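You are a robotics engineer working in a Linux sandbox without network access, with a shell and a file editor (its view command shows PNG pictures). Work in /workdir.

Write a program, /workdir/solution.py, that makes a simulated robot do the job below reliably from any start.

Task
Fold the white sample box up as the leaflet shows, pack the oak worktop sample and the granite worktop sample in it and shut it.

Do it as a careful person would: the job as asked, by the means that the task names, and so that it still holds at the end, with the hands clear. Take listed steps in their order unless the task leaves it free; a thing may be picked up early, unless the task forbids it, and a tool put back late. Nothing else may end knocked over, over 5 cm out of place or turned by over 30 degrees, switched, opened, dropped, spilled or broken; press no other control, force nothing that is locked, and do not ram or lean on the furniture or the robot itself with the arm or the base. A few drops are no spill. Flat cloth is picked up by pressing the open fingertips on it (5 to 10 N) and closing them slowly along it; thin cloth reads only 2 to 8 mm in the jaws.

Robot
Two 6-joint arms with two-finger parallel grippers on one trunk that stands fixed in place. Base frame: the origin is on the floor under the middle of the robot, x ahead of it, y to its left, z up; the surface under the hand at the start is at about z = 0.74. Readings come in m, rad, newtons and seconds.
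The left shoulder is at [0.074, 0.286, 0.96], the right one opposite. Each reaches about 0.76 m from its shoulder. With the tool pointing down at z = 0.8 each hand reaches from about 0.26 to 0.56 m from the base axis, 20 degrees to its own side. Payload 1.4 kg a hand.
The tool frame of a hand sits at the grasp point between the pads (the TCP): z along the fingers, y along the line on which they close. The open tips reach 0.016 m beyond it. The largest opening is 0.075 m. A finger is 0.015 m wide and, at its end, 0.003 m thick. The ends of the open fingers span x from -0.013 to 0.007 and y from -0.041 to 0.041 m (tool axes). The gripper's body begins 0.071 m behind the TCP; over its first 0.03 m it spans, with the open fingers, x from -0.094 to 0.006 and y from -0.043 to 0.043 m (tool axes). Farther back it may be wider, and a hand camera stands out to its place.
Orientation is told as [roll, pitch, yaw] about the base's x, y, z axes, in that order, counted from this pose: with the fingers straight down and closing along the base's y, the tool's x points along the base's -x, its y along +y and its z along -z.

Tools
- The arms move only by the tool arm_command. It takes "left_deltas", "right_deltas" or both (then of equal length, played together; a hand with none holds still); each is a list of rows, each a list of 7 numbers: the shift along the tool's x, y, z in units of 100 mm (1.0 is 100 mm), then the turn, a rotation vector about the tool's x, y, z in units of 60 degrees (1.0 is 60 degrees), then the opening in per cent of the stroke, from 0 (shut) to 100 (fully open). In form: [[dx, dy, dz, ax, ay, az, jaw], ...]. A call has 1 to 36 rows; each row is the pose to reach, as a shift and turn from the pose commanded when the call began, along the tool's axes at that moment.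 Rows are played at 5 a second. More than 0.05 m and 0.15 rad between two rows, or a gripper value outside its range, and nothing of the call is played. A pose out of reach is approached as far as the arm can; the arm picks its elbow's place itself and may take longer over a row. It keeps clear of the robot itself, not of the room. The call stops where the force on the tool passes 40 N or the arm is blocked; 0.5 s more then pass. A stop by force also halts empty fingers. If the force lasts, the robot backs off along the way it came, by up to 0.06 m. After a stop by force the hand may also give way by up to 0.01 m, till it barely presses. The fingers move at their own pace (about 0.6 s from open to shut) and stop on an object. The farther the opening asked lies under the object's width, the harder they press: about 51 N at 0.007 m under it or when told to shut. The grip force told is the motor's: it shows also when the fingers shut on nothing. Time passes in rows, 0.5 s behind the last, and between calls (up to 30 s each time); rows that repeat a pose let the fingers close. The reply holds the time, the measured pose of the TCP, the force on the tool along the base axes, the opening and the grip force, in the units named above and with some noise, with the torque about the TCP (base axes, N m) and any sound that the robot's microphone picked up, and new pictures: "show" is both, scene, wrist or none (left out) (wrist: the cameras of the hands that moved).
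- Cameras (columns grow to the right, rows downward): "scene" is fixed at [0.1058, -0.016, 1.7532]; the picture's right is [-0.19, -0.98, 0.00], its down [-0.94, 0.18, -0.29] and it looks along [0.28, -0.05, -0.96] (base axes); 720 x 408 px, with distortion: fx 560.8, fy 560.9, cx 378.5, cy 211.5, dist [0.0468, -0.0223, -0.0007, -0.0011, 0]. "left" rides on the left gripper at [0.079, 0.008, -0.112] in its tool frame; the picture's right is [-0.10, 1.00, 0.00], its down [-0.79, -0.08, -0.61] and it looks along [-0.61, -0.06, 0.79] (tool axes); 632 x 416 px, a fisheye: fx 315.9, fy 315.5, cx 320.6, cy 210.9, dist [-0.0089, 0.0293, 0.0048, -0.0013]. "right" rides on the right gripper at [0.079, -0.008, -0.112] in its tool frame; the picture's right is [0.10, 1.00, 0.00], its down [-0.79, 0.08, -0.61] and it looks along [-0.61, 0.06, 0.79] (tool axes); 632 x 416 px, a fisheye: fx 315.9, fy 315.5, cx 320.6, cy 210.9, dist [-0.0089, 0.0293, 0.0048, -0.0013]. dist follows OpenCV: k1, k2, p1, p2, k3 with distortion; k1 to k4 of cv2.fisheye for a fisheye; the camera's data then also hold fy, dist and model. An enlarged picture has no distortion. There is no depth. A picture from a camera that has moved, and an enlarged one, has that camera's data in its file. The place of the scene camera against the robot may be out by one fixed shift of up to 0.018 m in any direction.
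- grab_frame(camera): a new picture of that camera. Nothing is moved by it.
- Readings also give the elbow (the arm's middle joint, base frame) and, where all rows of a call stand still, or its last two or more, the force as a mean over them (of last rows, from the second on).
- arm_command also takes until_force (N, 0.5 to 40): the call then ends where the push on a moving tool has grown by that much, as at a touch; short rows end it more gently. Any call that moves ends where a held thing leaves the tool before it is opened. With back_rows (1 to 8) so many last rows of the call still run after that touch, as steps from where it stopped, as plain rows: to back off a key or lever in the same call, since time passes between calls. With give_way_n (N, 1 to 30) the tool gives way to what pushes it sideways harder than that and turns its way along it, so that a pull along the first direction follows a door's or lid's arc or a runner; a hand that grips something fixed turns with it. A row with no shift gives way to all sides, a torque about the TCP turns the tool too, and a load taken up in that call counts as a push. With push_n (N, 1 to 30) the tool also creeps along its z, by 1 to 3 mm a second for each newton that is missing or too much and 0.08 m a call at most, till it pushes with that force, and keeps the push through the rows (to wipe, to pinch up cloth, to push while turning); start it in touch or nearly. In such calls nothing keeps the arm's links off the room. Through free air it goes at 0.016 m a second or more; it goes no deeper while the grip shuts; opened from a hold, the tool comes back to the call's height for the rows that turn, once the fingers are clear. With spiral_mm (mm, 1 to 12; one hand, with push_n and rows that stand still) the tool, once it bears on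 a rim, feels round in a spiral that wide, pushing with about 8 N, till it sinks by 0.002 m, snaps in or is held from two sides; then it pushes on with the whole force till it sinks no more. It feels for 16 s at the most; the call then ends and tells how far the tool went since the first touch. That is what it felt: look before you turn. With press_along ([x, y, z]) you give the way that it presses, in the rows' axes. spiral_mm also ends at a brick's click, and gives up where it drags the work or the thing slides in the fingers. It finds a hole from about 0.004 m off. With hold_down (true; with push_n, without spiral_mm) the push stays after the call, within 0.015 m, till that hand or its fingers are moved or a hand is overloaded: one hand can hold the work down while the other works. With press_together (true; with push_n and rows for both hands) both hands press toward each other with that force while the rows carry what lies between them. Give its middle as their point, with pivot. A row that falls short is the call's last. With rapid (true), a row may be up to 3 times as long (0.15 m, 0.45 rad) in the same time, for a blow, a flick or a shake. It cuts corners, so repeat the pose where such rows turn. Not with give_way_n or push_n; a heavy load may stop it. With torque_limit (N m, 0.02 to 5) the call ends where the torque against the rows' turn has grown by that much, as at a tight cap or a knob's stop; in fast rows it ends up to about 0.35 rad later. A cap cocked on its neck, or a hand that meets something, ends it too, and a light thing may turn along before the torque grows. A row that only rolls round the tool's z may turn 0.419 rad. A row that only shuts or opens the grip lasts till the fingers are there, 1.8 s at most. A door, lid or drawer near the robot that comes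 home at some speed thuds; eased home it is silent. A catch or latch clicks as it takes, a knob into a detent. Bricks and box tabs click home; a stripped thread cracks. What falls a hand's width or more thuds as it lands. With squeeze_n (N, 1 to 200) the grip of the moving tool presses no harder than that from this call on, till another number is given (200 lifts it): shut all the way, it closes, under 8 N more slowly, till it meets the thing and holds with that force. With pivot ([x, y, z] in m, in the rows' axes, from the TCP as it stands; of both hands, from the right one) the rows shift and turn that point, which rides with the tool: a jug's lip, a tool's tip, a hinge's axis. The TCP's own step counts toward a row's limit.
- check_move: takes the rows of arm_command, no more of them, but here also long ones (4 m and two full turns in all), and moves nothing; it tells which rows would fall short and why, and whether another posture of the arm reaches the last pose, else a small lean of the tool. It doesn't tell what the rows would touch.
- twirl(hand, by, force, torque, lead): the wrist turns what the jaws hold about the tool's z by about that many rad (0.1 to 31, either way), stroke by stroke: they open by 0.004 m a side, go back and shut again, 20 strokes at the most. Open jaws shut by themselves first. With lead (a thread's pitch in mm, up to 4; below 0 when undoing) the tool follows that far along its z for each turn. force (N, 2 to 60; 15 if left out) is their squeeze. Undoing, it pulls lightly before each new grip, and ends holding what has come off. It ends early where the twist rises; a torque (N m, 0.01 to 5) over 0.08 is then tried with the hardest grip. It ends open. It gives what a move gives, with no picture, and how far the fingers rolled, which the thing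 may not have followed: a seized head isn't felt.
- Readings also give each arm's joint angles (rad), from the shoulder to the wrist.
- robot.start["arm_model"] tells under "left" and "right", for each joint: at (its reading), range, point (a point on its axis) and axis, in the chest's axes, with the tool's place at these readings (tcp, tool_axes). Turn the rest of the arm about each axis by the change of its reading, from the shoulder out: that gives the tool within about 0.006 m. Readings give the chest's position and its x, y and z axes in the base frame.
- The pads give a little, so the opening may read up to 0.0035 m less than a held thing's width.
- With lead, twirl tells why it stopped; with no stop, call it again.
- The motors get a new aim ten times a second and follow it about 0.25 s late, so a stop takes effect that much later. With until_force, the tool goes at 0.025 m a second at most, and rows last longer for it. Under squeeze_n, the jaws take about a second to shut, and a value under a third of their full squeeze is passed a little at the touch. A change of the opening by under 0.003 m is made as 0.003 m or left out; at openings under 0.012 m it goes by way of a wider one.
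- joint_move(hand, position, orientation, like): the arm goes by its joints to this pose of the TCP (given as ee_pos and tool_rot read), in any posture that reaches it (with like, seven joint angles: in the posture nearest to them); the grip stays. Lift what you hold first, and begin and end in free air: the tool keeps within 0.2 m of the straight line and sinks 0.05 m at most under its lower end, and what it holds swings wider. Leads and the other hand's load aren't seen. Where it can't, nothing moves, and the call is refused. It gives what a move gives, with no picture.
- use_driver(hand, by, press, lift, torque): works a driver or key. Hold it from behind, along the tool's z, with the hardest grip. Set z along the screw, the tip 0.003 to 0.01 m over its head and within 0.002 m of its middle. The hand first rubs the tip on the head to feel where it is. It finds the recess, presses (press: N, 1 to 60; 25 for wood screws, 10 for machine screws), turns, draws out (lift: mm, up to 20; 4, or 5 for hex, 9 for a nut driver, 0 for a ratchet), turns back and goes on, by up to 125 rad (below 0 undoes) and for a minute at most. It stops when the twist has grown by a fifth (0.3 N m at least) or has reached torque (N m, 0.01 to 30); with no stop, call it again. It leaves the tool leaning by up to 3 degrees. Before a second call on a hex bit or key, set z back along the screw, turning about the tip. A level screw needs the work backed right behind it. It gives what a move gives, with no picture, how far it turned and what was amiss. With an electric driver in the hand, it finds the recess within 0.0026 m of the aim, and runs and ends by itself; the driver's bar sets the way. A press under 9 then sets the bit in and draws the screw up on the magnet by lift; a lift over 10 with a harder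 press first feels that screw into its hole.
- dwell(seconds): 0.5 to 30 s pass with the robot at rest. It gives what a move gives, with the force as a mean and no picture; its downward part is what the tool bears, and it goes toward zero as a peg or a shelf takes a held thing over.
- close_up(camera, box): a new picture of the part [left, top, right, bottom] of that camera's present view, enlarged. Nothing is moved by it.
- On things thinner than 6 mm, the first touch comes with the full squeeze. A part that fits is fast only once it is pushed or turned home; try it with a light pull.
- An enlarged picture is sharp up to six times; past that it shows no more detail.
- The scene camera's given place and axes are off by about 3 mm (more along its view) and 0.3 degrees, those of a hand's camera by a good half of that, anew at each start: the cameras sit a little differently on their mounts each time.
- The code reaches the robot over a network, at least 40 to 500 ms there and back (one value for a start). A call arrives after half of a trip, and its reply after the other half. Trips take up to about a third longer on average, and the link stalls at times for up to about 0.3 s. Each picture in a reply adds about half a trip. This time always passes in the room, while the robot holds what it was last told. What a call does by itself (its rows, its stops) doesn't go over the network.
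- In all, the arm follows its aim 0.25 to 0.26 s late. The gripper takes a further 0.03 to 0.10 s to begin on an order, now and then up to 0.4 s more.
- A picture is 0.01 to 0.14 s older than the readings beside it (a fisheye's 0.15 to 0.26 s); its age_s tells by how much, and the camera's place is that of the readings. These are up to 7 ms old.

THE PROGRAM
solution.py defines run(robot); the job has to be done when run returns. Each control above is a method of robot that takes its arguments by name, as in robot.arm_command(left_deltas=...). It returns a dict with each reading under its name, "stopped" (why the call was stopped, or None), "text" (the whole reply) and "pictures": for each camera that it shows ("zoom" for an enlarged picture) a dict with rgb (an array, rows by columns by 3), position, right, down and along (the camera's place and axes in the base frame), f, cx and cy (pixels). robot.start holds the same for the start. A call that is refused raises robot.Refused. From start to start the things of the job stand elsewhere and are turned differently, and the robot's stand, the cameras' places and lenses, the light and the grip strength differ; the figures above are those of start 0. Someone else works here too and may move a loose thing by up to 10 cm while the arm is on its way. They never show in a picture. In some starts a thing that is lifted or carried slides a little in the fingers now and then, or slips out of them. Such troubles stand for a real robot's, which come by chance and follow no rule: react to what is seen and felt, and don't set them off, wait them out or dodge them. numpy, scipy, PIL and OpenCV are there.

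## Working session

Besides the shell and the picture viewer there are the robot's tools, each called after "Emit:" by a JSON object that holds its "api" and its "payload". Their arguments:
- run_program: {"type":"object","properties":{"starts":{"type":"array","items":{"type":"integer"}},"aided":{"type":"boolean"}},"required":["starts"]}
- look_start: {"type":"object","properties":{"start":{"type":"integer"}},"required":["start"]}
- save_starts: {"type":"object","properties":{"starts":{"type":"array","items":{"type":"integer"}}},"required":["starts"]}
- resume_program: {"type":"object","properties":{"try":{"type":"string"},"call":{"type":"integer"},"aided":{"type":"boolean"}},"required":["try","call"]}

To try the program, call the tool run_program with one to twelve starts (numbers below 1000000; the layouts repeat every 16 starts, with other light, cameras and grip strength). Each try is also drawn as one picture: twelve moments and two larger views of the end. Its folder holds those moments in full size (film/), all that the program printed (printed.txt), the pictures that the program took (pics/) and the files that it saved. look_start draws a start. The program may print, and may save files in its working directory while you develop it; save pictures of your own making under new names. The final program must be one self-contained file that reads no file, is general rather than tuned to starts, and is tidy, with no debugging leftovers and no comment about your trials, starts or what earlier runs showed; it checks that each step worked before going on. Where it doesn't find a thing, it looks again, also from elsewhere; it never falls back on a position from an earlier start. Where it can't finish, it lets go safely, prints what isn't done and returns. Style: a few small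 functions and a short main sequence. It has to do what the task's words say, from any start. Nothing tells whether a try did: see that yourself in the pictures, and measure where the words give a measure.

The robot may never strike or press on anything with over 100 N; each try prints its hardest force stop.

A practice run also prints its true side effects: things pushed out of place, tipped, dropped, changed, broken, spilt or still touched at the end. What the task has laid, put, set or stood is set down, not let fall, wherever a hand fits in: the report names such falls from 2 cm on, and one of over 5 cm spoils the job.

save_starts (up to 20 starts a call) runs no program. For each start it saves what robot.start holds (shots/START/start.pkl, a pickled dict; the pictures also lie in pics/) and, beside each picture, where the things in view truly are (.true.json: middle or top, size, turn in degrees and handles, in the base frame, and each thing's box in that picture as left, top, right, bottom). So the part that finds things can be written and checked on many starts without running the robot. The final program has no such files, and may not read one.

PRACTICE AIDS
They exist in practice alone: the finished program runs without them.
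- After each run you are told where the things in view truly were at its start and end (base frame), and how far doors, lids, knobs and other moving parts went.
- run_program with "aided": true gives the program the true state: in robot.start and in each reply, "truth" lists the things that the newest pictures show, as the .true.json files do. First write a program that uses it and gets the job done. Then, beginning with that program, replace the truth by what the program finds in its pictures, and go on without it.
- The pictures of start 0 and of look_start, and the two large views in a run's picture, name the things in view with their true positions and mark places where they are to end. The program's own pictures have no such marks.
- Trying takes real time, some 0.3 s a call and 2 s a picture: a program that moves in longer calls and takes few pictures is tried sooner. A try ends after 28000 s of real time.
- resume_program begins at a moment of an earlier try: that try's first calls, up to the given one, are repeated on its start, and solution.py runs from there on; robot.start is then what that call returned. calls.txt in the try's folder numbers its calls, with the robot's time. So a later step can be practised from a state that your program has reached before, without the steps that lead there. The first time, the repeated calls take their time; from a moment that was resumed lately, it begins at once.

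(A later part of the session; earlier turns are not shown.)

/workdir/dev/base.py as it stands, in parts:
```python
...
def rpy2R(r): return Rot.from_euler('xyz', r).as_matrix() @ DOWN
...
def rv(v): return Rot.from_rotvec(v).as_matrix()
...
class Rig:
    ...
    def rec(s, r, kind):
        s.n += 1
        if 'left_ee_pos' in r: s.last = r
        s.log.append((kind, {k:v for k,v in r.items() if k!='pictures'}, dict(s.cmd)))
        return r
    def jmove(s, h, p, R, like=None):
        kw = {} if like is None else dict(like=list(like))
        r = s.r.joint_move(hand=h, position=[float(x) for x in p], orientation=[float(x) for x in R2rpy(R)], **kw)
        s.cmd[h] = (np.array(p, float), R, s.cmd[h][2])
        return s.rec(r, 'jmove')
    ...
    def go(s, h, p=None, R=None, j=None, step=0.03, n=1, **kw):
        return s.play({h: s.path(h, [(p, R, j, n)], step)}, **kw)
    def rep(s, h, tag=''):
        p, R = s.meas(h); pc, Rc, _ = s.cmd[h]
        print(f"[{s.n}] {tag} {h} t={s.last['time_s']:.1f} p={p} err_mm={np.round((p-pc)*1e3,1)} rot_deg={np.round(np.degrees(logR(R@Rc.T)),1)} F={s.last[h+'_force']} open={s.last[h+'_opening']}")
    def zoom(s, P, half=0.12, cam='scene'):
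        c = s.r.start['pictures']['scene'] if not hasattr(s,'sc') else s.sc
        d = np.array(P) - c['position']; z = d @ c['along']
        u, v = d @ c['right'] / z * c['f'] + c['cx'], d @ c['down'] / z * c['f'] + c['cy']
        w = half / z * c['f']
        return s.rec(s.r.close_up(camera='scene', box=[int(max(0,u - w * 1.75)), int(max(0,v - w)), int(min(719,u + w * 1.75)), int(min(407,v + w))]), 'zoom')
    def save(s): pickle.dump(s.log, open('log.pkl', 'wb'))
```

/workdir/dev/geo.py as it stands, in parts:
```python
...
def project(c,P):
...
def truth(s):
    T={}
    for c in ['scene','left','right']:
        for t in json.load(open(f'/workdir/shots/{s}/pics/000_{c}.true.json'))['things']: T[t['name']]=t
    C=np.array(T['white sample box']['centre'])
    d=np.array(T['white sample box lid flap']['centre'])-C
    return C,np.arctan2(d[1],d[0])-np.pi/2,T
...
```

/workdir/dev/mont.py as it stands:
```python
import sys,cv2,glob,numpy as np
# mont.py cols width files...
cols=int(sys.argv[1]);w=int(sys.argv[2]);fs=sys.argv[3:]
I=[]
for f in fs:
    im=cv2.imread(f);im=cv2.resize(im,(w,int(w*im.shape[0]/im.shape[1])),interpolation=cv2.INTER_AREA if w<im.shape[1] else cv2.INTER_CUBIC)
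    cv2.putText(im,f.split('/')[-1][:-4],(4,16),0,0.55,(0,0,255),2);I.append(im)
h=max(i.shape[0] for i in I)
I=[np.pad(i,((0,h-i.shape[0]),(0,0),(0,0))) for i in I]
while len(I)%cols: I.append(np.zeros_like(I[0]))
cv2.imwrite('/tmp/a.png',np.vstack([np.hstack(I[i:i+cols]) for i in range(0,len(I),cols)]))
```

View /tmp/a.png

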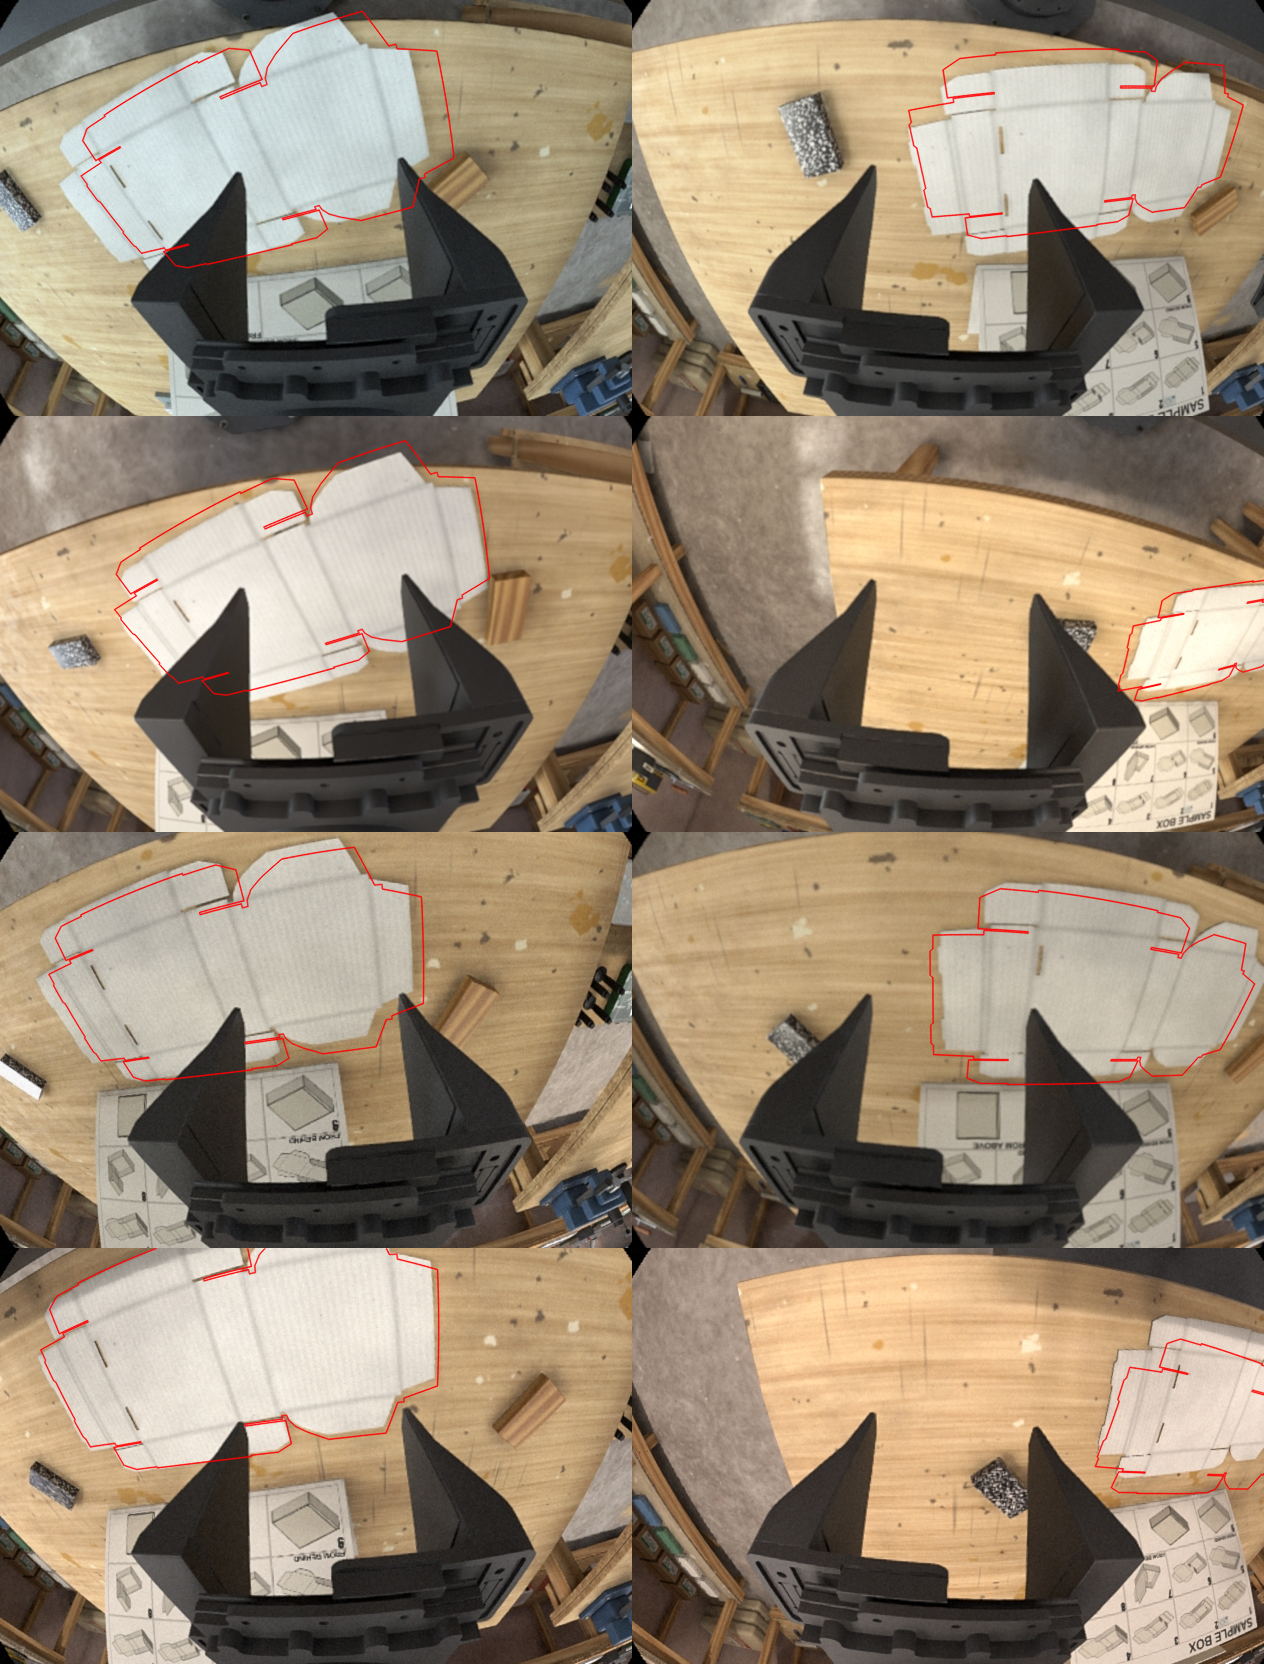

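```bash
cd /workdir/dev; cat >> base.py <<'E'
def Rz(a): return rv([0,0,a])
def unit(v): v=np.array(v,float); return v/np.linalg.norm(v)
def frame(z, x):
    z=unit(z); x=unit(np.array(x,float)-z*(z@np.array(x,float))); return np.c_[x,np.cross(z,x),z]
TIP=0.016
def tr(r): return {t['name'].replace('white sample box','box').replace('box ',''):t for t in r['truth']} if isinstance(r['truth'],list) else {t['name'].replace('white sample box','box').replace('box ',''):t for t in r['truth']['things']}
def show(g, tag='', cam='scene'):
    r=g.rec(g.r.grab_frame(camera=cam),'grab'); T=tr(r)
    b=T.get('box',{})
    print(f'[{g.n}]',tag, b.get('centre'), b.get('yaw'), b.get('tilt'), {k:t['now'] for k,t in T.items() if 'now' in t and abs(t['now'])>0.6})
    return T
E
cat > e2.py <<'E'
def run(robot):
    g = Rig(robot)
    C=np.array([0.435,-0.031,0.74]);B=Rz(np.radians(4))
    W=lambda x,y,z: C+B@np.array([x,y,z])
    RL=B@rpy2R([-0.4,0,0])
    g.jmove('left',W(0.04,0.08,0.06)-RL[:,2]*TIP,RL); g.go('left',j=0,n=3)
    for z in (0.02,0.005,0,-0.005,-0.01,-0.015):
        g.go('left',W(0.04,0.06,z)-RL[:,2]*TIP,n=2); g.rep('left',f'z={z}')
    RR=B@rpy2R([0,-0.6,0])
    tip=lambda x,y,z: W(x,y,z)-RR[:,2]*TIP
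    g.jmove('right',tip(-0.15,-0.04,0.06),RR); g.go('right',j=0,n=3)
    for z in (0.015,0.003,-0.003):
        g.go('right',tip(-0.155,-0.04,z),n=2); g.rep('right',f'z={z}')
    show(g)
    for x in (-0.14,-0.13,-0.12):
        g.go('right',tip(x,-0.04,-0.002),n=2); g.rep('right',f'x={x}')
    show(g); g.zoom(W(-0.1,0,0))
    for a in (15,30,45,60,75,90):
        t=np.radians(a)
        g.go('right',tip(-0.0865-0.036*np.cos(t),-0.04,0.036*np.sin(t)),n=2); g.rep('right',f'a={a}'); show(g)
    g.zoom(W(-0.1,0,0))
    g.go('right',tip(-0.16,-0.04,0.06),n=2); show(g,'released')
    g.rec(robot.dwell(seconds=5),'dwell'); show(g,'later')
    g.zoom(W(-0.1,0,0))
    g.save()
E
cat base.py e2.py > ../solution.py
```

```text
(no output)
```

Emit:
{"api": "run_program", "payload": {"starts": [8], "aided": true}}

```text
start 8: the program crashed; ended at 10 s after 9 calls; force stops 0; side effects: sample box is still touched; picture: runs/004_start8/film.png
truly, at the start (base frame, m): white sample box middle [0.435, -0.031, 0.741], turned 4.0 degrees; oak worktop sample middle [0.518, 0.355, 0.75], turned 154.0 degrees; white sample box inside top [0.435, -0.03, 0.743], turned 4.0 degrees; granite worktop sample middle [0.533, -0.407, 0.75], turned 36.0 degrees; white sample box left lid wing middle [0.321, 0.162, 0.741], turned to 0.0 degrees (shut 90.0, open 0.0); white sample box left front ear middle [0.331, -0.141, 0.741], turned to -0.0 degrees (shut 90.0, open 0.0); white sample box lid middle [0.421, 0.165, 0.741], turned to 0.0 degrees (shut 90.0, open 0.0); white sample box lid flap middle [0.415, 0.257, 0.741], turned to 0.0 degrees (shut 90.0, open 0.0); white sample box inner wall middle [0.446, -0.188, 0.741], turned to 0.0 degrees (shut 90.0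, open 0.0); white sample box wall top middle [0.444, -0.16, 0.741], turned to -0.0 degrees (shut 90.0, open 0.0); white sample box left back ear middle [0.317, 0.061, 0.741], turned to 0.0 degrees (shut 90.0, open 0.0); white sample box back wall middle [0.428, 0.07, 0.741], turned to -0.0 degrees (shut 90.0, open 0.0); white sample box front wall middle [0.442, -0.132, 0.741], turned to -0.0 degrees (shut 90.0, open 0.0); white sample box left side middle [0.324, -0.039, 0.741], turned to 0.0 degrees (shut 90.0, open 0.0); white sample box right lid wing middle [0.521, 0.176, 0.741], turned to 0.0 degrees (shut 90.0, open 0.0); white sample box right back ear middle [0.539, 0.077, 0.741], turned to 0.0 degrees (shut 90.0, open 0.0)
truly, at the end (base frame, m): white sample box middle [0.435, -0.032, 0.741], turned 4.0 degrees; oak worktop sample middle [0.518, 0.355, 0.75], turned 154.0 degrees; white sample box inside top [0.435, -0.03, 0.743], turned 4.0 degrees; granite worktop sample middle [0.533, -0.407, 0.75], turned 36.0 degrees; white sample box back wall middle [0.428, 0.069, 0.741], turned to 0.0 degrees (shut 90.0, open 0.0); white sample box right back ear middle [0.539, 0.077, 0.741], turned to 0.0 degrees (shut 90.0, open 0.0); white sample box right side middle [0.546, -0.024, 0.741], turned to 0.0 degrees (shut 90.0, open 0.0); white sample box lid middle [0.421, 0.165, 0.742], turned to -0.0 degrees (shut 90.0, open 0.0); white sample box right lid wing middle [0.522, 0.175, 0.741], turned to 0.0 degrees (shut 90.0, open 0.0); white sample box left back ear middle [0.317, 0.061, 0.741], turned to 0.0 degrees (shut 90.0, open 0.0); white sample box left side middle [0.324, -0.039, 0.742], turned to 0.0 degrees (shut 90.0, open 0.0); white sample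 box front wall middle [0.442, -0.133, 0.742], turned to -0.0 degrees (shut 90.0, open 0.0); white sample box right front ear middle [0.553, -0.126, 0.742], turned to -0.0 degrees (shut 90.0, open 0.0); white sample box left lid wing middle [0.321, 0.161, 0.742], turned to -0.0 degrees (shut 90.0, open 0.0); white sample box wall top middle [0.444, -0.16, 0.742], turned to -0.0 degrees (shut 90.0, open 0.0); white sample box left front ear middle [0.331, -0.141, 0.742], turned to -0.0 degrees (shut 90.0, open 0.0)
truly, parts that move: white sample box left lid wing turns from 90 (shut) to 0 (open) degrees: 0 at the start, 0 to 0 on the way, -0 at the end; white sample box left front ear turns from 90 (shut) to 0 (open) degrees: -0 at the start, -0 to -0 on the way, -0 at the end; white sample box lid turns from 90 (shut) to 0 (open) degrees: 0 at the start, 0 to 0 on the way, -0 at the end; white sample box lid flap turns from 90 (shut) to 0 (open) degrees: 0 at the start, 0 to 0 on the way, 0 at the end; white sample box inner wall turns from 90 (shut) to 0 (open) degrees: 0 at the start, 0 to 0 on the way, 0 at the end; white sample box wall top turns from 90 (shut) to 0 (open) degrees: -0 at the start, -0 to -0 on the way, -0 at the end; white sample box left back ear turns from 90 (shut) to 0 (open) degrees: 0 at the start, 0 to 0 on the way, 0 at the end; white sample box back wall turns from 90 (shut) to 0 (open) degrees: -0 at the start, -0 to -0 on the way, 0 at the end
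[3] z=0.02 left t=4.1 p=[0.4684 0.0395 0.7784] err_mm=[-1.9  1.6  3.7] rot_deg=[ 0.   0.2 -0.1] F=[-5.8, 2.4, 0.6] open=0.0
[4] z=0.005 left t=5.2 p=[0.4719 0.0376 0.7663] err_mm=[ 1.6 -0.3  6.6] rot_deg=[-0.3 -0.4 -0.1] F=[-0.9, 0.8, 0.9] open=0.0
[5] z=0 left t=6.2 p=[0.4718 0.0383 0.7629] err_mm=[1.5 0.4 8.2] rot_deg=[-0.3 -0.3 -0.1] F=[-2.8, 1.8, 2.3] open=0.0
[6] z=-0.005 left t=7.3 p=[0.4717 0.0381 0.7624] err_mm=[ 1.4  0.2 12.7] rot_deg=[-0.3 -0.3 -0.1] F=[-5.1, 3.8, 4.7] open=0.0
[7] z=-0.01 left t=8.3 p=[0.4717 0.0378 0.7623] err_mm=[ 1.4 -0.1 17.6] rot_deg=[-0.3 -0.3 -0.1] F=[-5.0, 3.2, 5.6] open=0.0
[8] z=-0.015 left t=9.4 p=[0.4717 0.0375 0.762 ] err_mm=[ 1.4 -0.4 22.3] rot_deg=[-0.6 -0.2 -0.1] F=[-4.9, 3.1, 7.9] open=0.0
Traceback (most recent call last):
  File "solution.py", line 80, in run
    g.jmove('right',tip(-0.15,-0.04,0.06),RR); g.go('right',j=0,n=3)
    ~~~~~~~^^^^^^^^^^^^^^^^^^^^^^^^^^^^^^^^^^
  File "solution.py", line 21, in jmove
    r = s.r.joint_move(hand=h, position=[float(x) for x in p], orientation=[float(x) for x in R2rpy(R)], **kw)
Refused: it found no way there; nothing moved
```

```bash
cd /workdir/dev; python3 - <<'E'
from geo import *
ims=[]
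for s in range(16):
    C,yaw,T=truth(s);st=pickle.load(open(f'/workdir/shots/{s}/start.pkl','rb'))
    c=st['pictures']['scene'];k=330
    v,u=np.mgrid[0:280,0:400]
    P=np.stack([0.85-v/k,0.6-u/k,np.full(u.shape,0.74)],-1)
    uv=project(c,P).astype('f4')
    im=cv2.remap(c['rgb'][...,::-1].copy(),uv[...,0],uv[...,1],cv2.INTER_LINEAR)
    for x in np.arange(0.1,0.85,0.1):
        for y in np.arange(-0.6,0.61,0.1):
            cv2.circle(im,(int((0.6-y)*k),int((0.85-x)*k)),2 if abs(y)<0.01 or abs(x-0.4)<0.01 else 1,(255,0,0),-1)
    cv2.putText(im,str(s),(4,20),0,0.7,(0,0,255),2)
    ims.append(im)
    if 'leaflet' in T: print(s,T['leaflet'])
cv2.imwrite('/tmp/a.png',np.vstack([np.hstack(ims[i:i+4]) for i in range(0,16,4)]))
E
```

```text
5 {'name': 'leaflet', 'centre': [0.662, -0.13, 0.873], 'size': [0.42, 0.193, 0.265], 'yaw': -91.0, 'tilt': 0, 'foot_top_z': [0.74, 1.005], 'box': [272, 224, 563, 460]}
```

View /tmp/a.png

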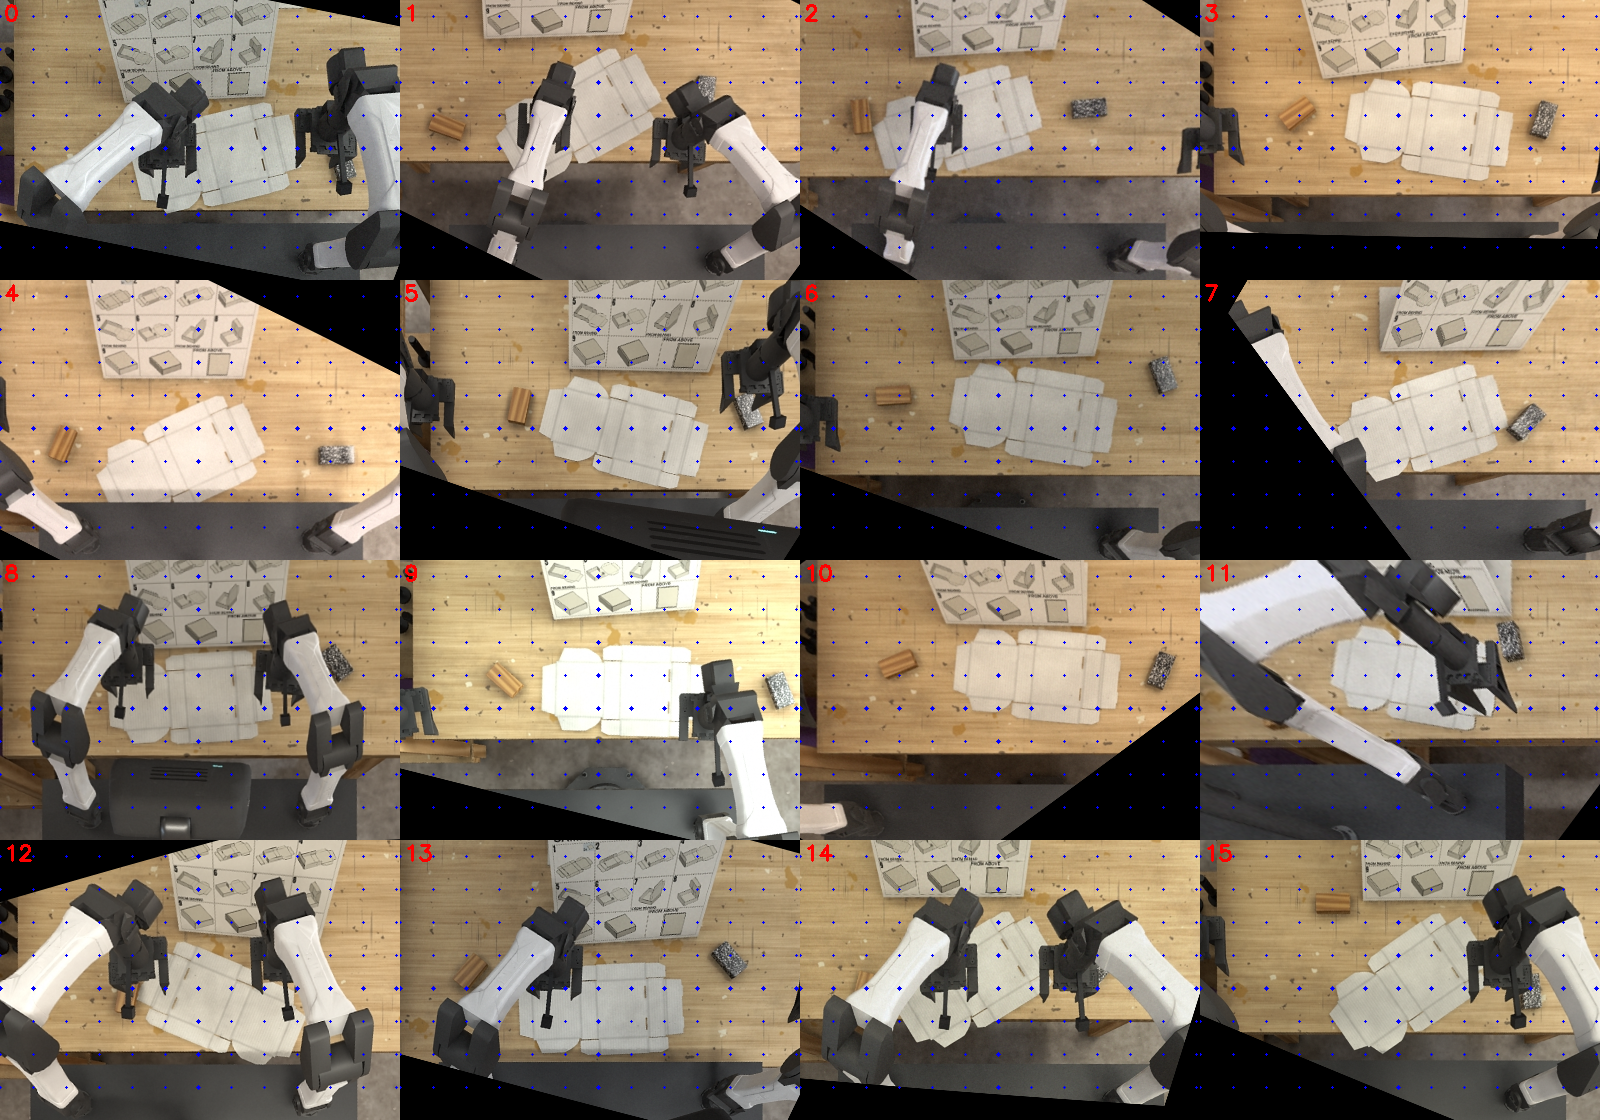

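```bash
cd /workdir/dev; cat > kin.py <<'E'
import numpy as np, pickle
from scipy.spatial.transform import Rotation as Rot
np.set_printoptions(precision=4,suppress=True,linewidth=200)
def rv(v): return Rot.from_rotvec(v).as_matrix()
def poe(m,q):
    R=np.eye(3);t=np.zeros(3);pts=[];ax=[]
    for a,p,d in zip(np.array(m['axis']),np.array(m['point']),np.array(q)-m['at']):
        pts.append(R@p+t);ax.append(R@a)
        if a.any():
            Q=rv(a/np.linalg.norm(a)*d);t=R@(p-Q@p)+t;R=R@Q
    return R@m['tcp']+t,R@np.array(m['tool_axes']).T,np.array(pts),np.array(ax)
if __name__=='__main__':
  for s in (0,5):
    st=pickle.load(open(f'/workdir/shots/{s}/start.pkl','rb'))
    for h in('left','right'):
        p,R,pts,ax=poe(st['arm_model'][h],[0,0,0,np.pi/2,0,np.pi/2,0])
        print(h,p,R.T.ravel());print(np.c_[pts,ax])
E
python3 kin.py
```

```text
left [0.5653 0.3    0.28  ] [-0. -0. -1. -0.  1. -0.  1.  0.  0.]
[[ 0.06    0.3    -0.0409  0.      0.     -1.    ]
 [ 0.08    0.2999  0.     -0.      0.9999  0.    ]
 [ 0.08    0.2999  0.      0.      0.      0.    ]
 [ 0.08    0.3     0.264  -0.      0.9999  0.    ]
 [ 0.325   0.3     0.324  -0.      0.9999  0.    ]
 [ 0.3991  0.3     0.3636 -0.     -0.      1.    ]
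 [ 0.4343  0.3     0.324  -1.     -0.     -0.    ]]
right [ 0.5653 -0.3     0.28  ] [-0.     -0.0001 -1.     -0.      1.     -0.0001  1.      0.     -0.    ]
[[ 0.06   -0.3    -0.0409  0.      0.      1.    ]
 [ 0.08   -0.3    -0.     -0.0001  1.      0.    ]
 [ 0.08   -0.3    -0.      0.      0.      0.    ]
 [ 0.08   -0.2999  0.264  -0.0001  1.      0.    ]
 [ 0.325  -0.3     0.324  -0.0001  1.     -0.    ]
 [ 0.399  -0.3     0.3635 -0.     -0.     -1.    ]
 [ 0.4343 -0.3     0.324   1.      0.     -0.    ]]
left [0.5652 0.2999 0.28  ] [ 0.      0.0001 -1.      0.0001  1.      0.      1.     -0.0001  0.0001]
[[ 0.06    0.3    -0.0409  0.      0.     -1.    ]
 [ 0.08    0.3    -0.      0.0001  1.      0.    ]
 [ 0.08    0.3    -0.      0.      0.      0.    ]
 [ 0.08    0.3     0.264   0.0001  1.     -0.    ]
 [ 0.325   0.2999  0.324   0.0001  1.      0.    ]
 [ 0.3989  0.3     0.3636 -0.0001  0.      1.    ]
 [ 0.4343  0.3     0.324  -1.      0.0001 -0.0001]]
right [ 0.5653 -0.3     0.2801] [-0.     -0.0001 -1.      0.      1.     -0.0001  1.     -0.0001  0.    ]
[[ 0.06   -0.3    -0.0409  0.      0.      1.    ]
 [ 0.08   -0.3    -0.      0.      1.      0.    ]
 [ 0.08   -0.3    -0.      0.      0.      0.    ]
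 [ 0.08   -0.2999  0.264   0.      1.     -0.    ]
 [ 0.325  -0.3     0.3241  0.      1.     -0.    ]
 [ 0.399  -0.3     0.3635 -0.      0.     -1.    ]
 [ 0.4343 -0.3     0.324   1.     -0.0001  0.    ]]
```

```bash
cd /workdir/dev; cat >> base.py <<'E'
SGN={'left':1,'right':-1}
R00=np.array([[0,0,1.],[0,1,0],[-1,0,0]])
LIM=np.array([[-2.5,2.5],[-1.536,2.059],[-1.536,1.483],[-1.536,1.536],[-1.536,1.536],[-2.059,2.059]])
def theta(h,q):
    s=SGN[h]; return np.array([-s*q[0],q[1],q[3]-np.pi/2,q[4],s*(q[5]-np.pi/2),-s*q[6]])
def qof(h,t):
    s=SGN[h]; return [-s*t[0],t[1],0,t[2]+np.pi/2,t[3],s*t[4]+np.pi/2,-s*t[5]]
def fk(h,t,pts=False):
    R=Rz(t[0]);p=np.array([0.06,0.3*SGN[h],0.96]);P=[p]
    for d,a in (([0.02,0,0],[0,t[1],0]),([0,0,0.264],[0,t[2],0]),([0.245,0,0.06],[0,t[3],0]),([0.074,0,0],[0,0,t[4]]),([0.035,0,0],[t[5],0,0])):
        p=p+R@d;R=R@rv(a);P.append(p)
    p=p+R@[0.1313,0,-0.044]
    return (p,R@R00,np.array(P)) if pts else (p,R@R00)
def ik(h,p,R):
    w=p-0.044*R[:,0]-0.1663*R[:,2]-[0.06,0.3*SGN[h],0.96]
    t1=np.arctan2(w[1],w[0])
    a,t5,t6=Rot.from_matrix(Rz(-t1)@R@R00.T).as_euler('YZX')
    if a<-1.5: a+=2*np.pi
    r,z=np.hypot(w[0],w[1])-0.02-0.074*np.cos(a),w[2]+0.074*np.sin(a)
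    L1,L2=0.264,np.hypot(0.245,0.06);c=(r*r+z*z-L1*L1-L2*L2)/(2*L1*L2)
    if abs(c)>1: return None
    e=np.arccos(c);t2=np.arctan2(r,z)-np.arctan2(L2*np.sin(e),L1+L2*c);t3=e-np.arctan2(0.245,0.06)
    return np.array([t1,t2,t3,a-t2-t3,t5,t6])
def margin(h,p,R):
    t=ik(h,p,R)
    return -1 if t is None else float(np.min(np.minimum(t-LIM[:,0],LIM[:,1]-t)))
E
python3 - <<'E'
from base import *
L=pickle.load(open('/workdir/runs/003_start8/log.pkl','rb'))
for k,r,c in L[::4]:
    if 'left_ee_pos' not in r: continue
    for h in SGN:
        t=theta(h,r[h+'_joint angles']);p,R=fk(h,t);print(h,(p-r[h+'_ee_pos'])*1e3,ik(h,np.array(r[h+'_ee_pos']),rpy2R(r[h+'_tool_rot']))-t)
E
sed -i 's/C=np.array(\[0.435,-0.031,0.74\]);B=Rz(np.radians(4))/C=np.array([0.489,-0.177,0.74]);B=Rz(np.radians(-5))/; s/RL=B@rpy2R(\[-0.4,0,0\])/RL=rpy2R([0,-0.75,-0.85])/; s/RR=B@rpy2R(\[0,-0.6,0\])/RR=B@rpy2R([0,-0.55,0])/; s/W(0.04,0.08,0.06)/W(0.0,0.08,0.06)/; s/W(0.04,0.06,z)/W(0.0,0.06,z)/' e2.py
python3 - <<'E'
from base import *
print(ik('left',np.array([0.49,-0.11,0.76]),rpy2R([0,-0.75,-0.85])))
E
cat base.py e2.py > ../solution.py
```

```text
left [-0.3447 -0.0867 -0.4322] [ 0.0011 -0.001  -0.0007 -0.0003 -0.0006 -0.0009]
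right [ 0.0623 -0.4557  0.4869] [ 0.0012  0.0015  0.0001 -0.0008  0.0005  0.0002]
left [-0.3447 -0.0867 -0.4322] [ 0.0011 -0.001  -0.0007 -0.0003 -0.0006 -0.0009]
right [0.2467 0.2349 0.2703] [-0.0005 -0.      0.0013 -0.0003 -0.0001  0.0005]
left [-0.3447 -0.1867 -0.4322] [ 0.0013 -0.0011 -0.0005 -0.0004 -0.0006 -0.0007]
right [0.1133 0.2235 0.0893] [-0.0005 -0.0004  0.001  -0.0003 -0.0005  0.0015]
left [-0.3447 -0.0867 -0.4322] [ 0.0008 -0.0009 -0.0008 -0.0003 -0.0006  0.0008]
right [-0.2501 -0.1402  0.0953] [ 0.0008 -0.0004  0.0006 -0.0019 -0.0009 -0.0012]
left [ 0.1286 -0.2691 -0.0093] [ 0.0008 -0.0009  0.0012 -0.0003 -0.0006  0.0008]
right [ 0.0507 -0.5217 -0.6118] [ 0.0007 -0.0012 -0.0009  0.0015  0.0007 -0.0004]
left [ 0.1286 -0.2691 -0.0093] [ 0.0008 -0.0009  0.0012 -0.0003 -0.0006  0.0008]
right [ 0.1448  0.2741 -0.6538] [-0.0004 -0.0015 -0.0003  0.0013 -0.0003  0.0002]
[-0.7476  1.032  -0.2526  0.044  -0.0697  0.075 ]
```

Emit:
{"api": "run_program", "payload": {"starts": [10], "aided": true}}

```text
start 10: the program ran to its end; ended at 33 s after 37 calls; force stops 0; side effects: sample box is still touched; picture: runs/005_start10/film.png
truly, at the start (base frame, m): white sample box middle [0.489, -0.177, 0.741], turned -5.0 degrees; oak worktop sample middle [0.524, 0.298, 0.75], turned -67.0 degrees; white sample box inside top [0.489, -0.175, 0.743], turned -5.0 degrees; granite worktop sample middle [0.505, -0.484, 0.75], turned 158.0 degrees; short pine block middle [0.55, 0.68, 0.91], turned -5.0 degrees; white sample box inner wall middle [0.475, -0.333, 0.741], turned to 0.0 degrees (shut 90.0, open 0.0); white sample box left front ear middle [0.369, -0.269, 0.741], turned to -0.0 degrees (shut 90.0, open 0.0); white sample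 box wall top middle [0.478, -0.306, 0.741], turned to -0.0 degrees (shut 90.0, open 0.0); white sample box lid flap middle [0.514, 0.111, 0.741], turned to 0.0 degrees (shut 90.0, open 0.0); white sample box front wall middle [0.48, -0.278, 0.741], turned to -0.0 degrees (shut 90.0, open 0.0)
truly, at the end (base frame, m): white sample box middle [0.49, -0.178, 0.741], turned -5.0 degrees; oak worktop sample middle [0.524, 0.298, 0.75], turned -67.0 degrees; white sample box inside top [0.49, -0.176, 0.743], turned -5.0 degrees; granite worktop sample middle [0.505, -0.484, 0.75], turned 158.0 degrees; white sample box back wall middle [0.499, -0.077, 0.741], turned to 0.0 degrees (shut 90.0, open 0.0); white sample box left side middle [0.379, -0.168, 0.741], turned to 0.0 degrees (shut 90.0, open 0.0); white sample box left front ear middle [0.37, -0.27, 0.742], turned to -0.0 degrees (shut 90.0, open 0.0); white sample box left back ear middle [0.388, -0.068, 0.741], turned to 0.0 degrees (shut 90.0, open 0.0); white sample box right back ear middle [0.609, -0.087, 0.741], turned to 0.0 degrees (shut 90.0, open 0.0); white sample box right side middle [0.601, -0.188, 0.741], turned to 0.0 degrees (shut 90.0, open 0.0); white sample box lid middle [0.507, 0.019, 0.741], turned to -0.0 degrees (shut 90.0, open 0.0); white sample box front wall middle [0.481, -0.279, 0.741], turned to -0.0 degrees (shut 90.0, open 0.0); white sample box left lid wing middle [0.407, 0.03, 0.741], turned to 0.0 degrees (shut 90.0, open 0.0); white sample box right lid wing middle [0.608, 0.013, 0.741], turned to 0.0 degrees (shut 90.0, open 0.0); white sample box wall top middle [0.479, -0.307, 0.741], turned to -0.0 degrees (shut 90.0, open 0.0); white sample box right front ear middle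 [0.592, -0.29, 0.742], turned to -0.0 degrees (shut 90.0, open 0.0)
truly, parts that move: white sample box inner wall turns from 90 (shut) to 0 (open) degrees: 0 at the start, 0 to 0 on the way, 0 at the end; white sample box left front ear turns from 90 (shut) to 0 (open) degrees: -0 at the start, -0 to -0 on the way, -0 at the end; white sample box wall top turns from 90 (shut) to 0 (open) degrees: -0 at the start, -0 to -0 on the way, -0 at the end; white sample box lid flap turns from 90 (shut) to 0 (open) degrees: 0 at the start, 0 to 0 on the way, 0 at the end; white sample box front wall turns from 90 (shut) to 0 (open) degrees: -0 at the start, -0 to -0 on the way, -0 at the end; white sample box back wall turns from 90 (shut) to 0 (open) degrees: -0 at the start, -0 to -0 on the way, 0 at the end; white sample box left back ear turns from 90 (shut) to 0 (open) degrees: 0 at the start, 0 to 0 on the way, 0 at the end; white sample box lid turns from 90 (shut) to 0 (open) degrees: 0 at the start, 0 to 0 on the way, -0 at the end
-1.2, 2.0, 1.5] open=0.0
[5] z=0 left t=6.2 p=[ 0.4881 -0.1091  0.758 ] err_mm=[ 1.1 -0.1  6.3] rot_deg=[-0.3 -0.2 -0.4] F=[-0.9, 1.7, 1.0] open=0.0
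[6] z=-0.005 left t=7.2 p=[ 0.4886 -0.1097  0.7554] err_mm=[ 1.6 -0.7  8.7] rot_deg=[-0.4 -0.3 -0.3] F=[-2.1, 2.7, 1.9] open=0.0
[7] z=-0.01 left t=8.2 p=[ 0.4912 -0.1119  0.7549] err_mm=[ 4.2 -2.9 13.2] rot_deg=[-0.9 -0.9 -0.3] F=[-3.1, 2.9, 2.3] open=0.0
[8] z=-0.015 left t=9.2 p=[ 0.4939 -0.115   0.7545] err_mm=[ 6.9 -6.  17.8] rot_deg=[-1.8 -1.8 -0.3] F=[-3.9, 3.1, 3.8] open=0.0
[11] z=0.015 right t=13.6 p=[ 0.324  -0.2037  0.7722] err_mm=[ 1.2 -1.1  3.6] rot_deg=[ 0.2 -0.3  0.2] F=[-0.2, -0.8, 2.7] open=0.0
[12] z=0.003 right t=14.6 p=[ 0.3241 -0.204   0.7589] err_mm=[ 1.3 -1.4  2.3] rot_deg=[ 0.2 -0.3  0.1] F=[0.2, -0.4, 3.0] open=0.0
[13] z=-0.003 right t=15.5 p=[ 0.3243 -0.2038  0.7545] err_mm=[ 1.5 -1.2  3.9] rot_deg=[ 0.1 -0.2  0.2] F=[-2.3, -1.1, 9.2] open=0.0
[14]  [0.49, -0.178, 0.741] -5.0 0 {}
[15] x=-0.14 right t=16.6 p=[ 0.3254 -0.2054  0.7545] err_mm=[-12.3  -1.5   2.9] rot_deg=[-0.4  1.5  0.9] F=[-10.4, 0.0, 15.5] open=0.0
[16] x=-0.13 right t=17.6 p=[ 0.3265 -0.2059  0.7545] err_mm=[-21.2  -1.1   2.9] rot_deg=[-0.4  3.4  1.4] F=[-12.8, -0.1, 20.1] open=0.0
[17] x=-0.12 right t=18.8 p=[ 0.3278 -0.206   0.7544] err_mm=[-29.8  -0.3   2.8] rot_deg=[-0.3  5.5  1.9] F=[-15.2, -0.6, 25.5] open=0.0
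[18]  [0.49, -0.178, 0.741] -5.0 0 {}
[20] a=15 right t=20.0 p=[ 0.3276 -0.2059  0.7552] err_mm=[-28.8  -0.4  -7.8] rot_deg=[-0.3  5.8  1.9] F=[-8.1, 1.0, 6.9] open=0.0
[21]  [0.49, -0.178, 0.741] -5.0 0 {}
[22] a=30 right t=21.1 p=[ 0.3513 -0.2051  0.7659] err_mm=[-8.7  0.8 -5.7] rot_deg=[0.2 1.8 0.5] F=[0.3, 1.1, -2.7] open=0.0
[23]  [0.49, -0.178, 0.741] -5.0 0 {}
[24] a=45 right t=22.2 p=[ 0.3623 -0.2053  0.7749] err_mm=[-3.4  1.1 -4.2] rot_deg=[0.4 0.4 0.2] F=[-1.7, 0.4, -1.4] open=0.0
[25]  [0.49, -0.178, 0.741] -5.0 0 {}
[26] a=60 right t=23.3 p=[ 0.3695 -0.206   0.781 ] err_mm=[-3.6  1.  -3.8] rot_deg=[0.2 0.3 0.1] F=[0.0, 1.1, -1.1] open=0.0
[27]  [0.49, -0.178, 0.741] -5.0 0 {}
[28] a=75 right t=24.4 p=[ 0.3813 -0.2066  0.7881] err_mm=[-0.4  1.2 -0.3] rot_deg=[ 0.1 -0.4 -0.1] F=[-2.4, -0.1, -0.9] open=0.0
[29]  [0.49, -0.178, 0.741] -5.0 0 {}
[30] a=90 right t=25.5 p=[ 0.391  -0.2085  0.7911] err_mm=[-0.   0.1  1.5] rot_deg=[ 0.1 -0.7 -0.1] F=[-2.9, -0.6, 0.1] open=0.0
[31]  [0.49, -0.178, 0.741] -5.0 0 {}
[34] released [0.49, -0.178, 0.741] -5.0 0 {}
[36] later [0.49, -0.178, 0.741] -5.0 0 {}
```

```bash
cd /workdir/dev; cat >> base.py <<'E'
def resume(robot, run, n):
    L=pickle.load(open(f'/workdir/runs/{run}/log.pkl','rb'))[:n]
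    g=Rig(robot, dict(L[-1][2])); g.log=L; g.n=n
    g.last=[l[1] for l in L if 'left_ee_pos' in l[1]][-1]
    g.sc=pickle.load(open(f"/workdir/shots/{int(run.split('start')[1].split('_')[0])}/start.pkl",'rb'))['pictures']['scene']
    return g
E
cat > e3.py <<'E'
def run(robot):
    g = resume(robot,'005_start10',8)
    C=np.array([0.49,-0.178,0.74]);B=Rz(np.radians(-5))
    W=lambda x,y,z: C+B@np.array([x,y,z])
    RR=B@frame([0.12,0,-1],[0,1,0])
    print(RR)
    f=np.array([0,0.0375,TIP]); 
    if (B.T@RR)[0,1]>0: f[1]*=-1
    tip=lambda x,y,z: W(x,y,z)-RR@f
    print(ik('right',tip(-0.15,-0.05,0.06),RR))
    g.jmove('right',tip(-0.145,-0.05,0.06),RR)
    for z in (0.015,0.003,-0.004):
        g.go('right',tip(-0.145,-0.05,z),n=2); g.rep('right',f'z={z}')
    show(g,cam='right')
    for x in (-0.13,-0.12):
        g.go('right',tip(x,-0.05,-0.002),n=2); g.rep('right',f'x={x}')
    show(g,cam='right')
    for a in (10,20,45,70,90):
        t=np.radians(a)
        g.go('right',tip(-0.0865-0.036*np.cos(t),-0.05,0.036*np.sin(t)),n=2); g.rep('right',f'a={a}'); show(g,cam='right')
    g.zoom(W(-0.1,0,0))
    g.go('right',tip(-0.145,-0.05,0.06),n=2); show(g,'released',cam='right')
    g.rec(robot.dwell(seconds=5),'dwell'); show(g,'later',cam='right')
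    g.zoom(W(-0.1,0,0))
    g.save()
E
cat base.py e3.py > ../solution.py
```

```text
(no output)
```

Emit:
{"api": "resume_program", "payload": {"try": "005_start10", "call": 8, "aided": true}}

```text
start 10: the program ran to its end; ended at 29 s after 24 calls; force stops 0; side effects: sample box is still touched; picture: runs/006_start10/film.png
truly, at the start (base frame, m): white sample box middle [0.489, -0.177, 0.741], turned -5.0 degrees; oak worktop sample middle [0.524, 0.298, 0.75], turned -67.0 degrees; white sample box inside top [0.489, -0.175, 0.743], turned -5.0 degrees; granite worktop sample middle [0.505, -0.484, 0.75], turned 158.0 degrees; short pine block middle [0.55, 0.68, 0.91], turned -5.0 degrees; white sample box inner wall middle [0.475, -0.333, 0.741], turned to 0.0 degrees (shut 90.0, open 0.0); white sample box left front ear middle [0.369, -0.269, 0.741], turned to -0.0 degrees (shut 90.0, open 0.0); white sample box wall top middle [0.478, -0.306, 0.741], turned to -0.0 degrees (shut 90.0, open 0.0); white sample box lid flap middle [0.514, 0.111, 0.741], turned to 0.0 degrees (shut 90.0, open 0.0); white sample box front wall middle [0.48, -0.278, 0.741], turned to -0.0 degrees (shut 90.0, open 0.0)
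truly, at the end (base frame, m): white sample box middle [0.498, -0.177, 0.741], turned -3.0 degrees; oak worktop sample middle [0.524, 0.298, 0.75], turned -67.0 degrees; white sample box inside top [0.498, -0.175, 0.743], turned -3.0 degrees; granite worktop sample middle [0.505, -0.484, 0.75], turned 158.0 degrees; white sample box back wall middle [0.503, -0.075, 0.741], turned to 0.0 degrees (shut 90.0, open 0.0); white sample box left front ear middle [0.381, -0.273, 0.742], turned to 0.0 degrees (shut 90.0, open 0.0); white sample box left side middle [0.387, -0.17, 0.742], turned to 0.1 degrees (shut 90.0, open 0.0); white sample box left back ear middle [0.393, -0.07, 0.742], turned to 0.0 degrees (shut 90.0, open 0.0); white sample box right back ear middle [0.614, -0.082, 0.742], turned to 0.0 degrees (shut 90.0, open 0.0); white sample box right side middle [0.609, -0.183, 0.742], turned to 0.0 degrees (shut 90.0, open 0.0); white sample box lid middle [0.509, 0.02, 0.741], turned to -0.0 degrees (shut 90.0, open 0.0); white sample box front wall middle [0.492, -0.278, 0.742], turned to 0.0 degrees (shut 90.0, open 0.0); white sample box wall top middle [0.49, -0.306, 0.742], turned to -0.0 degrees (shut 90.0, open 0.0); white sample box left lid wing middle [0.409, 0.029, 0.742], turned to 0.0 degrees (shut 90.0, open 0.0); white sample box inner wall middle [0.489, -0.333, 0.742], turned to -0.0 degrees (shut 90.0, open 0.0); white sample box right lid wing middle [0.61, 0.018, 0.742], turned to 0.0 degrees (shut 90.0, open 0.0)
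truly, parts that move: white sample box inner wall turns from 90 (shut) to 0 (open) degrees: 0 at the start, 0 to 0 on the way, -0 at the end; white sample box left front ear turns from 90 (shut) to 0 (open) degrees: -0 at the start, -0 to -0 on the way, 0 at the end; white sample box wall top turns from 90 (shut) to 0 (open) degrees: -0 at the start, -0 to -0 on the way, -0 at the end; white sample box lid flap turns from 90 (shut) to 0 (open) degrees: 0 at the start, 0 to 0 on the way, 0 at the end; white sample box front wall turns from 90 (shut) to 0 (open) degrees: -0 at the start, -0 to -0 on the way, 0 at the end; white sample box back wall turns from 90 (shut) to 0 (open) degrees: -0 at the start, -0 to -0 on the way, 0 at the end; white sample box left back ear turns from 90 (shut) to 0 (open) degrees: 0 at the start, 0 to 0 on the way, 0 at the end; white sample box lid turns from 90 (shut) to 0 (open) degrees: 0 at the start, 0 to 0 on the way, -0 at the end
[[ 0.0872  0.9891  0.1187]
 [ 0.9962 -0.0865 -0.0104]
 [ 0.      0.1191 -0.9929]]
[ 0.1384  0.2472  0.6649  0.5423 -0.0267  1.7949]
[10] z=0.015 right t=11.9 p=[ 0.3762 -0.2178  0.7787] err_mm=[-0.2  0.5  3.3] rot_deg=[ 0.8 -0.3  0.3] F=[-0.6, 0.2, 1.4] open=0.075
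[11] z=0.003 right t=12.9 p=[ 0.3771 -0.2174  0.7667] err_mm=[0.7 0.9 3.3] rot_deg=[ 0.8 -0.3  0.3] F=[0.7, -0.3, 1.1] open=0.075
[12] z=-0.004 right t=13.8 p=[ 0.3776 -0.2171  0.7595] err_mm=[1.2 1.2 3.1] rot_deg=[ 0.8 -0.3  0.3] F=[0.5, -0.5, 2.6] open=0.075
[13]  [0.49, -0.178, 0.741] -5.0 0 {}
[14] x=-0.13 right t=14.9 p=[ 0.3851 -0.218   0.759 ] err_mm=[-6.2  1.6  0.6] rot_deg=[0.6 0.8 0.3] F=[-3.7, 0.8, 1.0] open=0.075
[15] x=-0.12 right t=15.9 p=[ 0.3926 -0.2189  0.7586] err_mm=[-8.7  1.5  0.2] rot_deg=[0.3 1.3 0.4] F=[-3.0, -0.2, 1.4] open=0.075
[16]  [0.498, -0.177, 0.741] -3.0 0 {}
[17] a=10 right t=17.0 p=[ 0.3926 -0.2192  0.7602] err_mm=[-6.7  1.1 -6.4] rot_deg=[0.3 1.3 0.4] F=[-0.2, 0.4, -2.7] open=0.075
[18]  [0.498, -0.177, 0.741] -3.0 0 {}
[19] a=20 right t=18.1 p=[ 0.3959 -0.2192  0.767 ] err_mm=[-5.1  1.2 -5.7] rot_deg=[0.4 0.9 0.3] F=[0.4, 1.0, -1.8] open=0.075
[20]  [0.498, -0.177, 0.741] -3.0 0 {}
[21] a=45 right t=19.2 p=[ 0.4051 -0.22    0.7807] err_mm=[-4.2  1.1 -5.1] rot_deg=[0.4 0.8 0. ] F=[0.1, -0.3, -1.6] open=0.075
[22]  [0.498, -0.177, 0.741] -3.0 0 {}
[23] a=70 right t=20.4 p=[ 0.4218 -0.2199  0.7943] err_mm=[-0.6  2.4  0.1] rot_deg=[ 0.4 -0.1 -0.1] F=[-2.6, -0.6, -0.4] open=0.075
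[24]  [0.498, -0.177, 0.741] -3.0 0 {}
[25] a=90 right t=21.5 p=[ 0.4341 -0.2208  0.7985] err_mm=[-0.6  2.5  2.1] rot_deg=[ 0.4 -0.2 -0.2] F=[-5.1, 1.1, 0.9] open=0.075
[26]  [0.498, -0.177, 0.741] -3.0 0 {}
[29] released [0.498, -0.177, 0.741] -3.0 0 {}
[31] later [0.498, -0.177, 0.741] -3.0 0 {}
```

```bash
cd /workdir; ls runs/006_start10/pics | grep png | tr '\n' ' '; python3 dev/mont.py 2 720 $(ls runs/006_start10/pics/*right.png | sed -n 2,4p) $(ls runs/006_start10/pics/*zoom.png | head -1)
```

```text
016_right.png 020_right.png 022_right.png 024_right.png 026_right.png 028_right.png 031_right.png 032_zoom.png 034_right.png 037_right.png 038_zoom.png 
```

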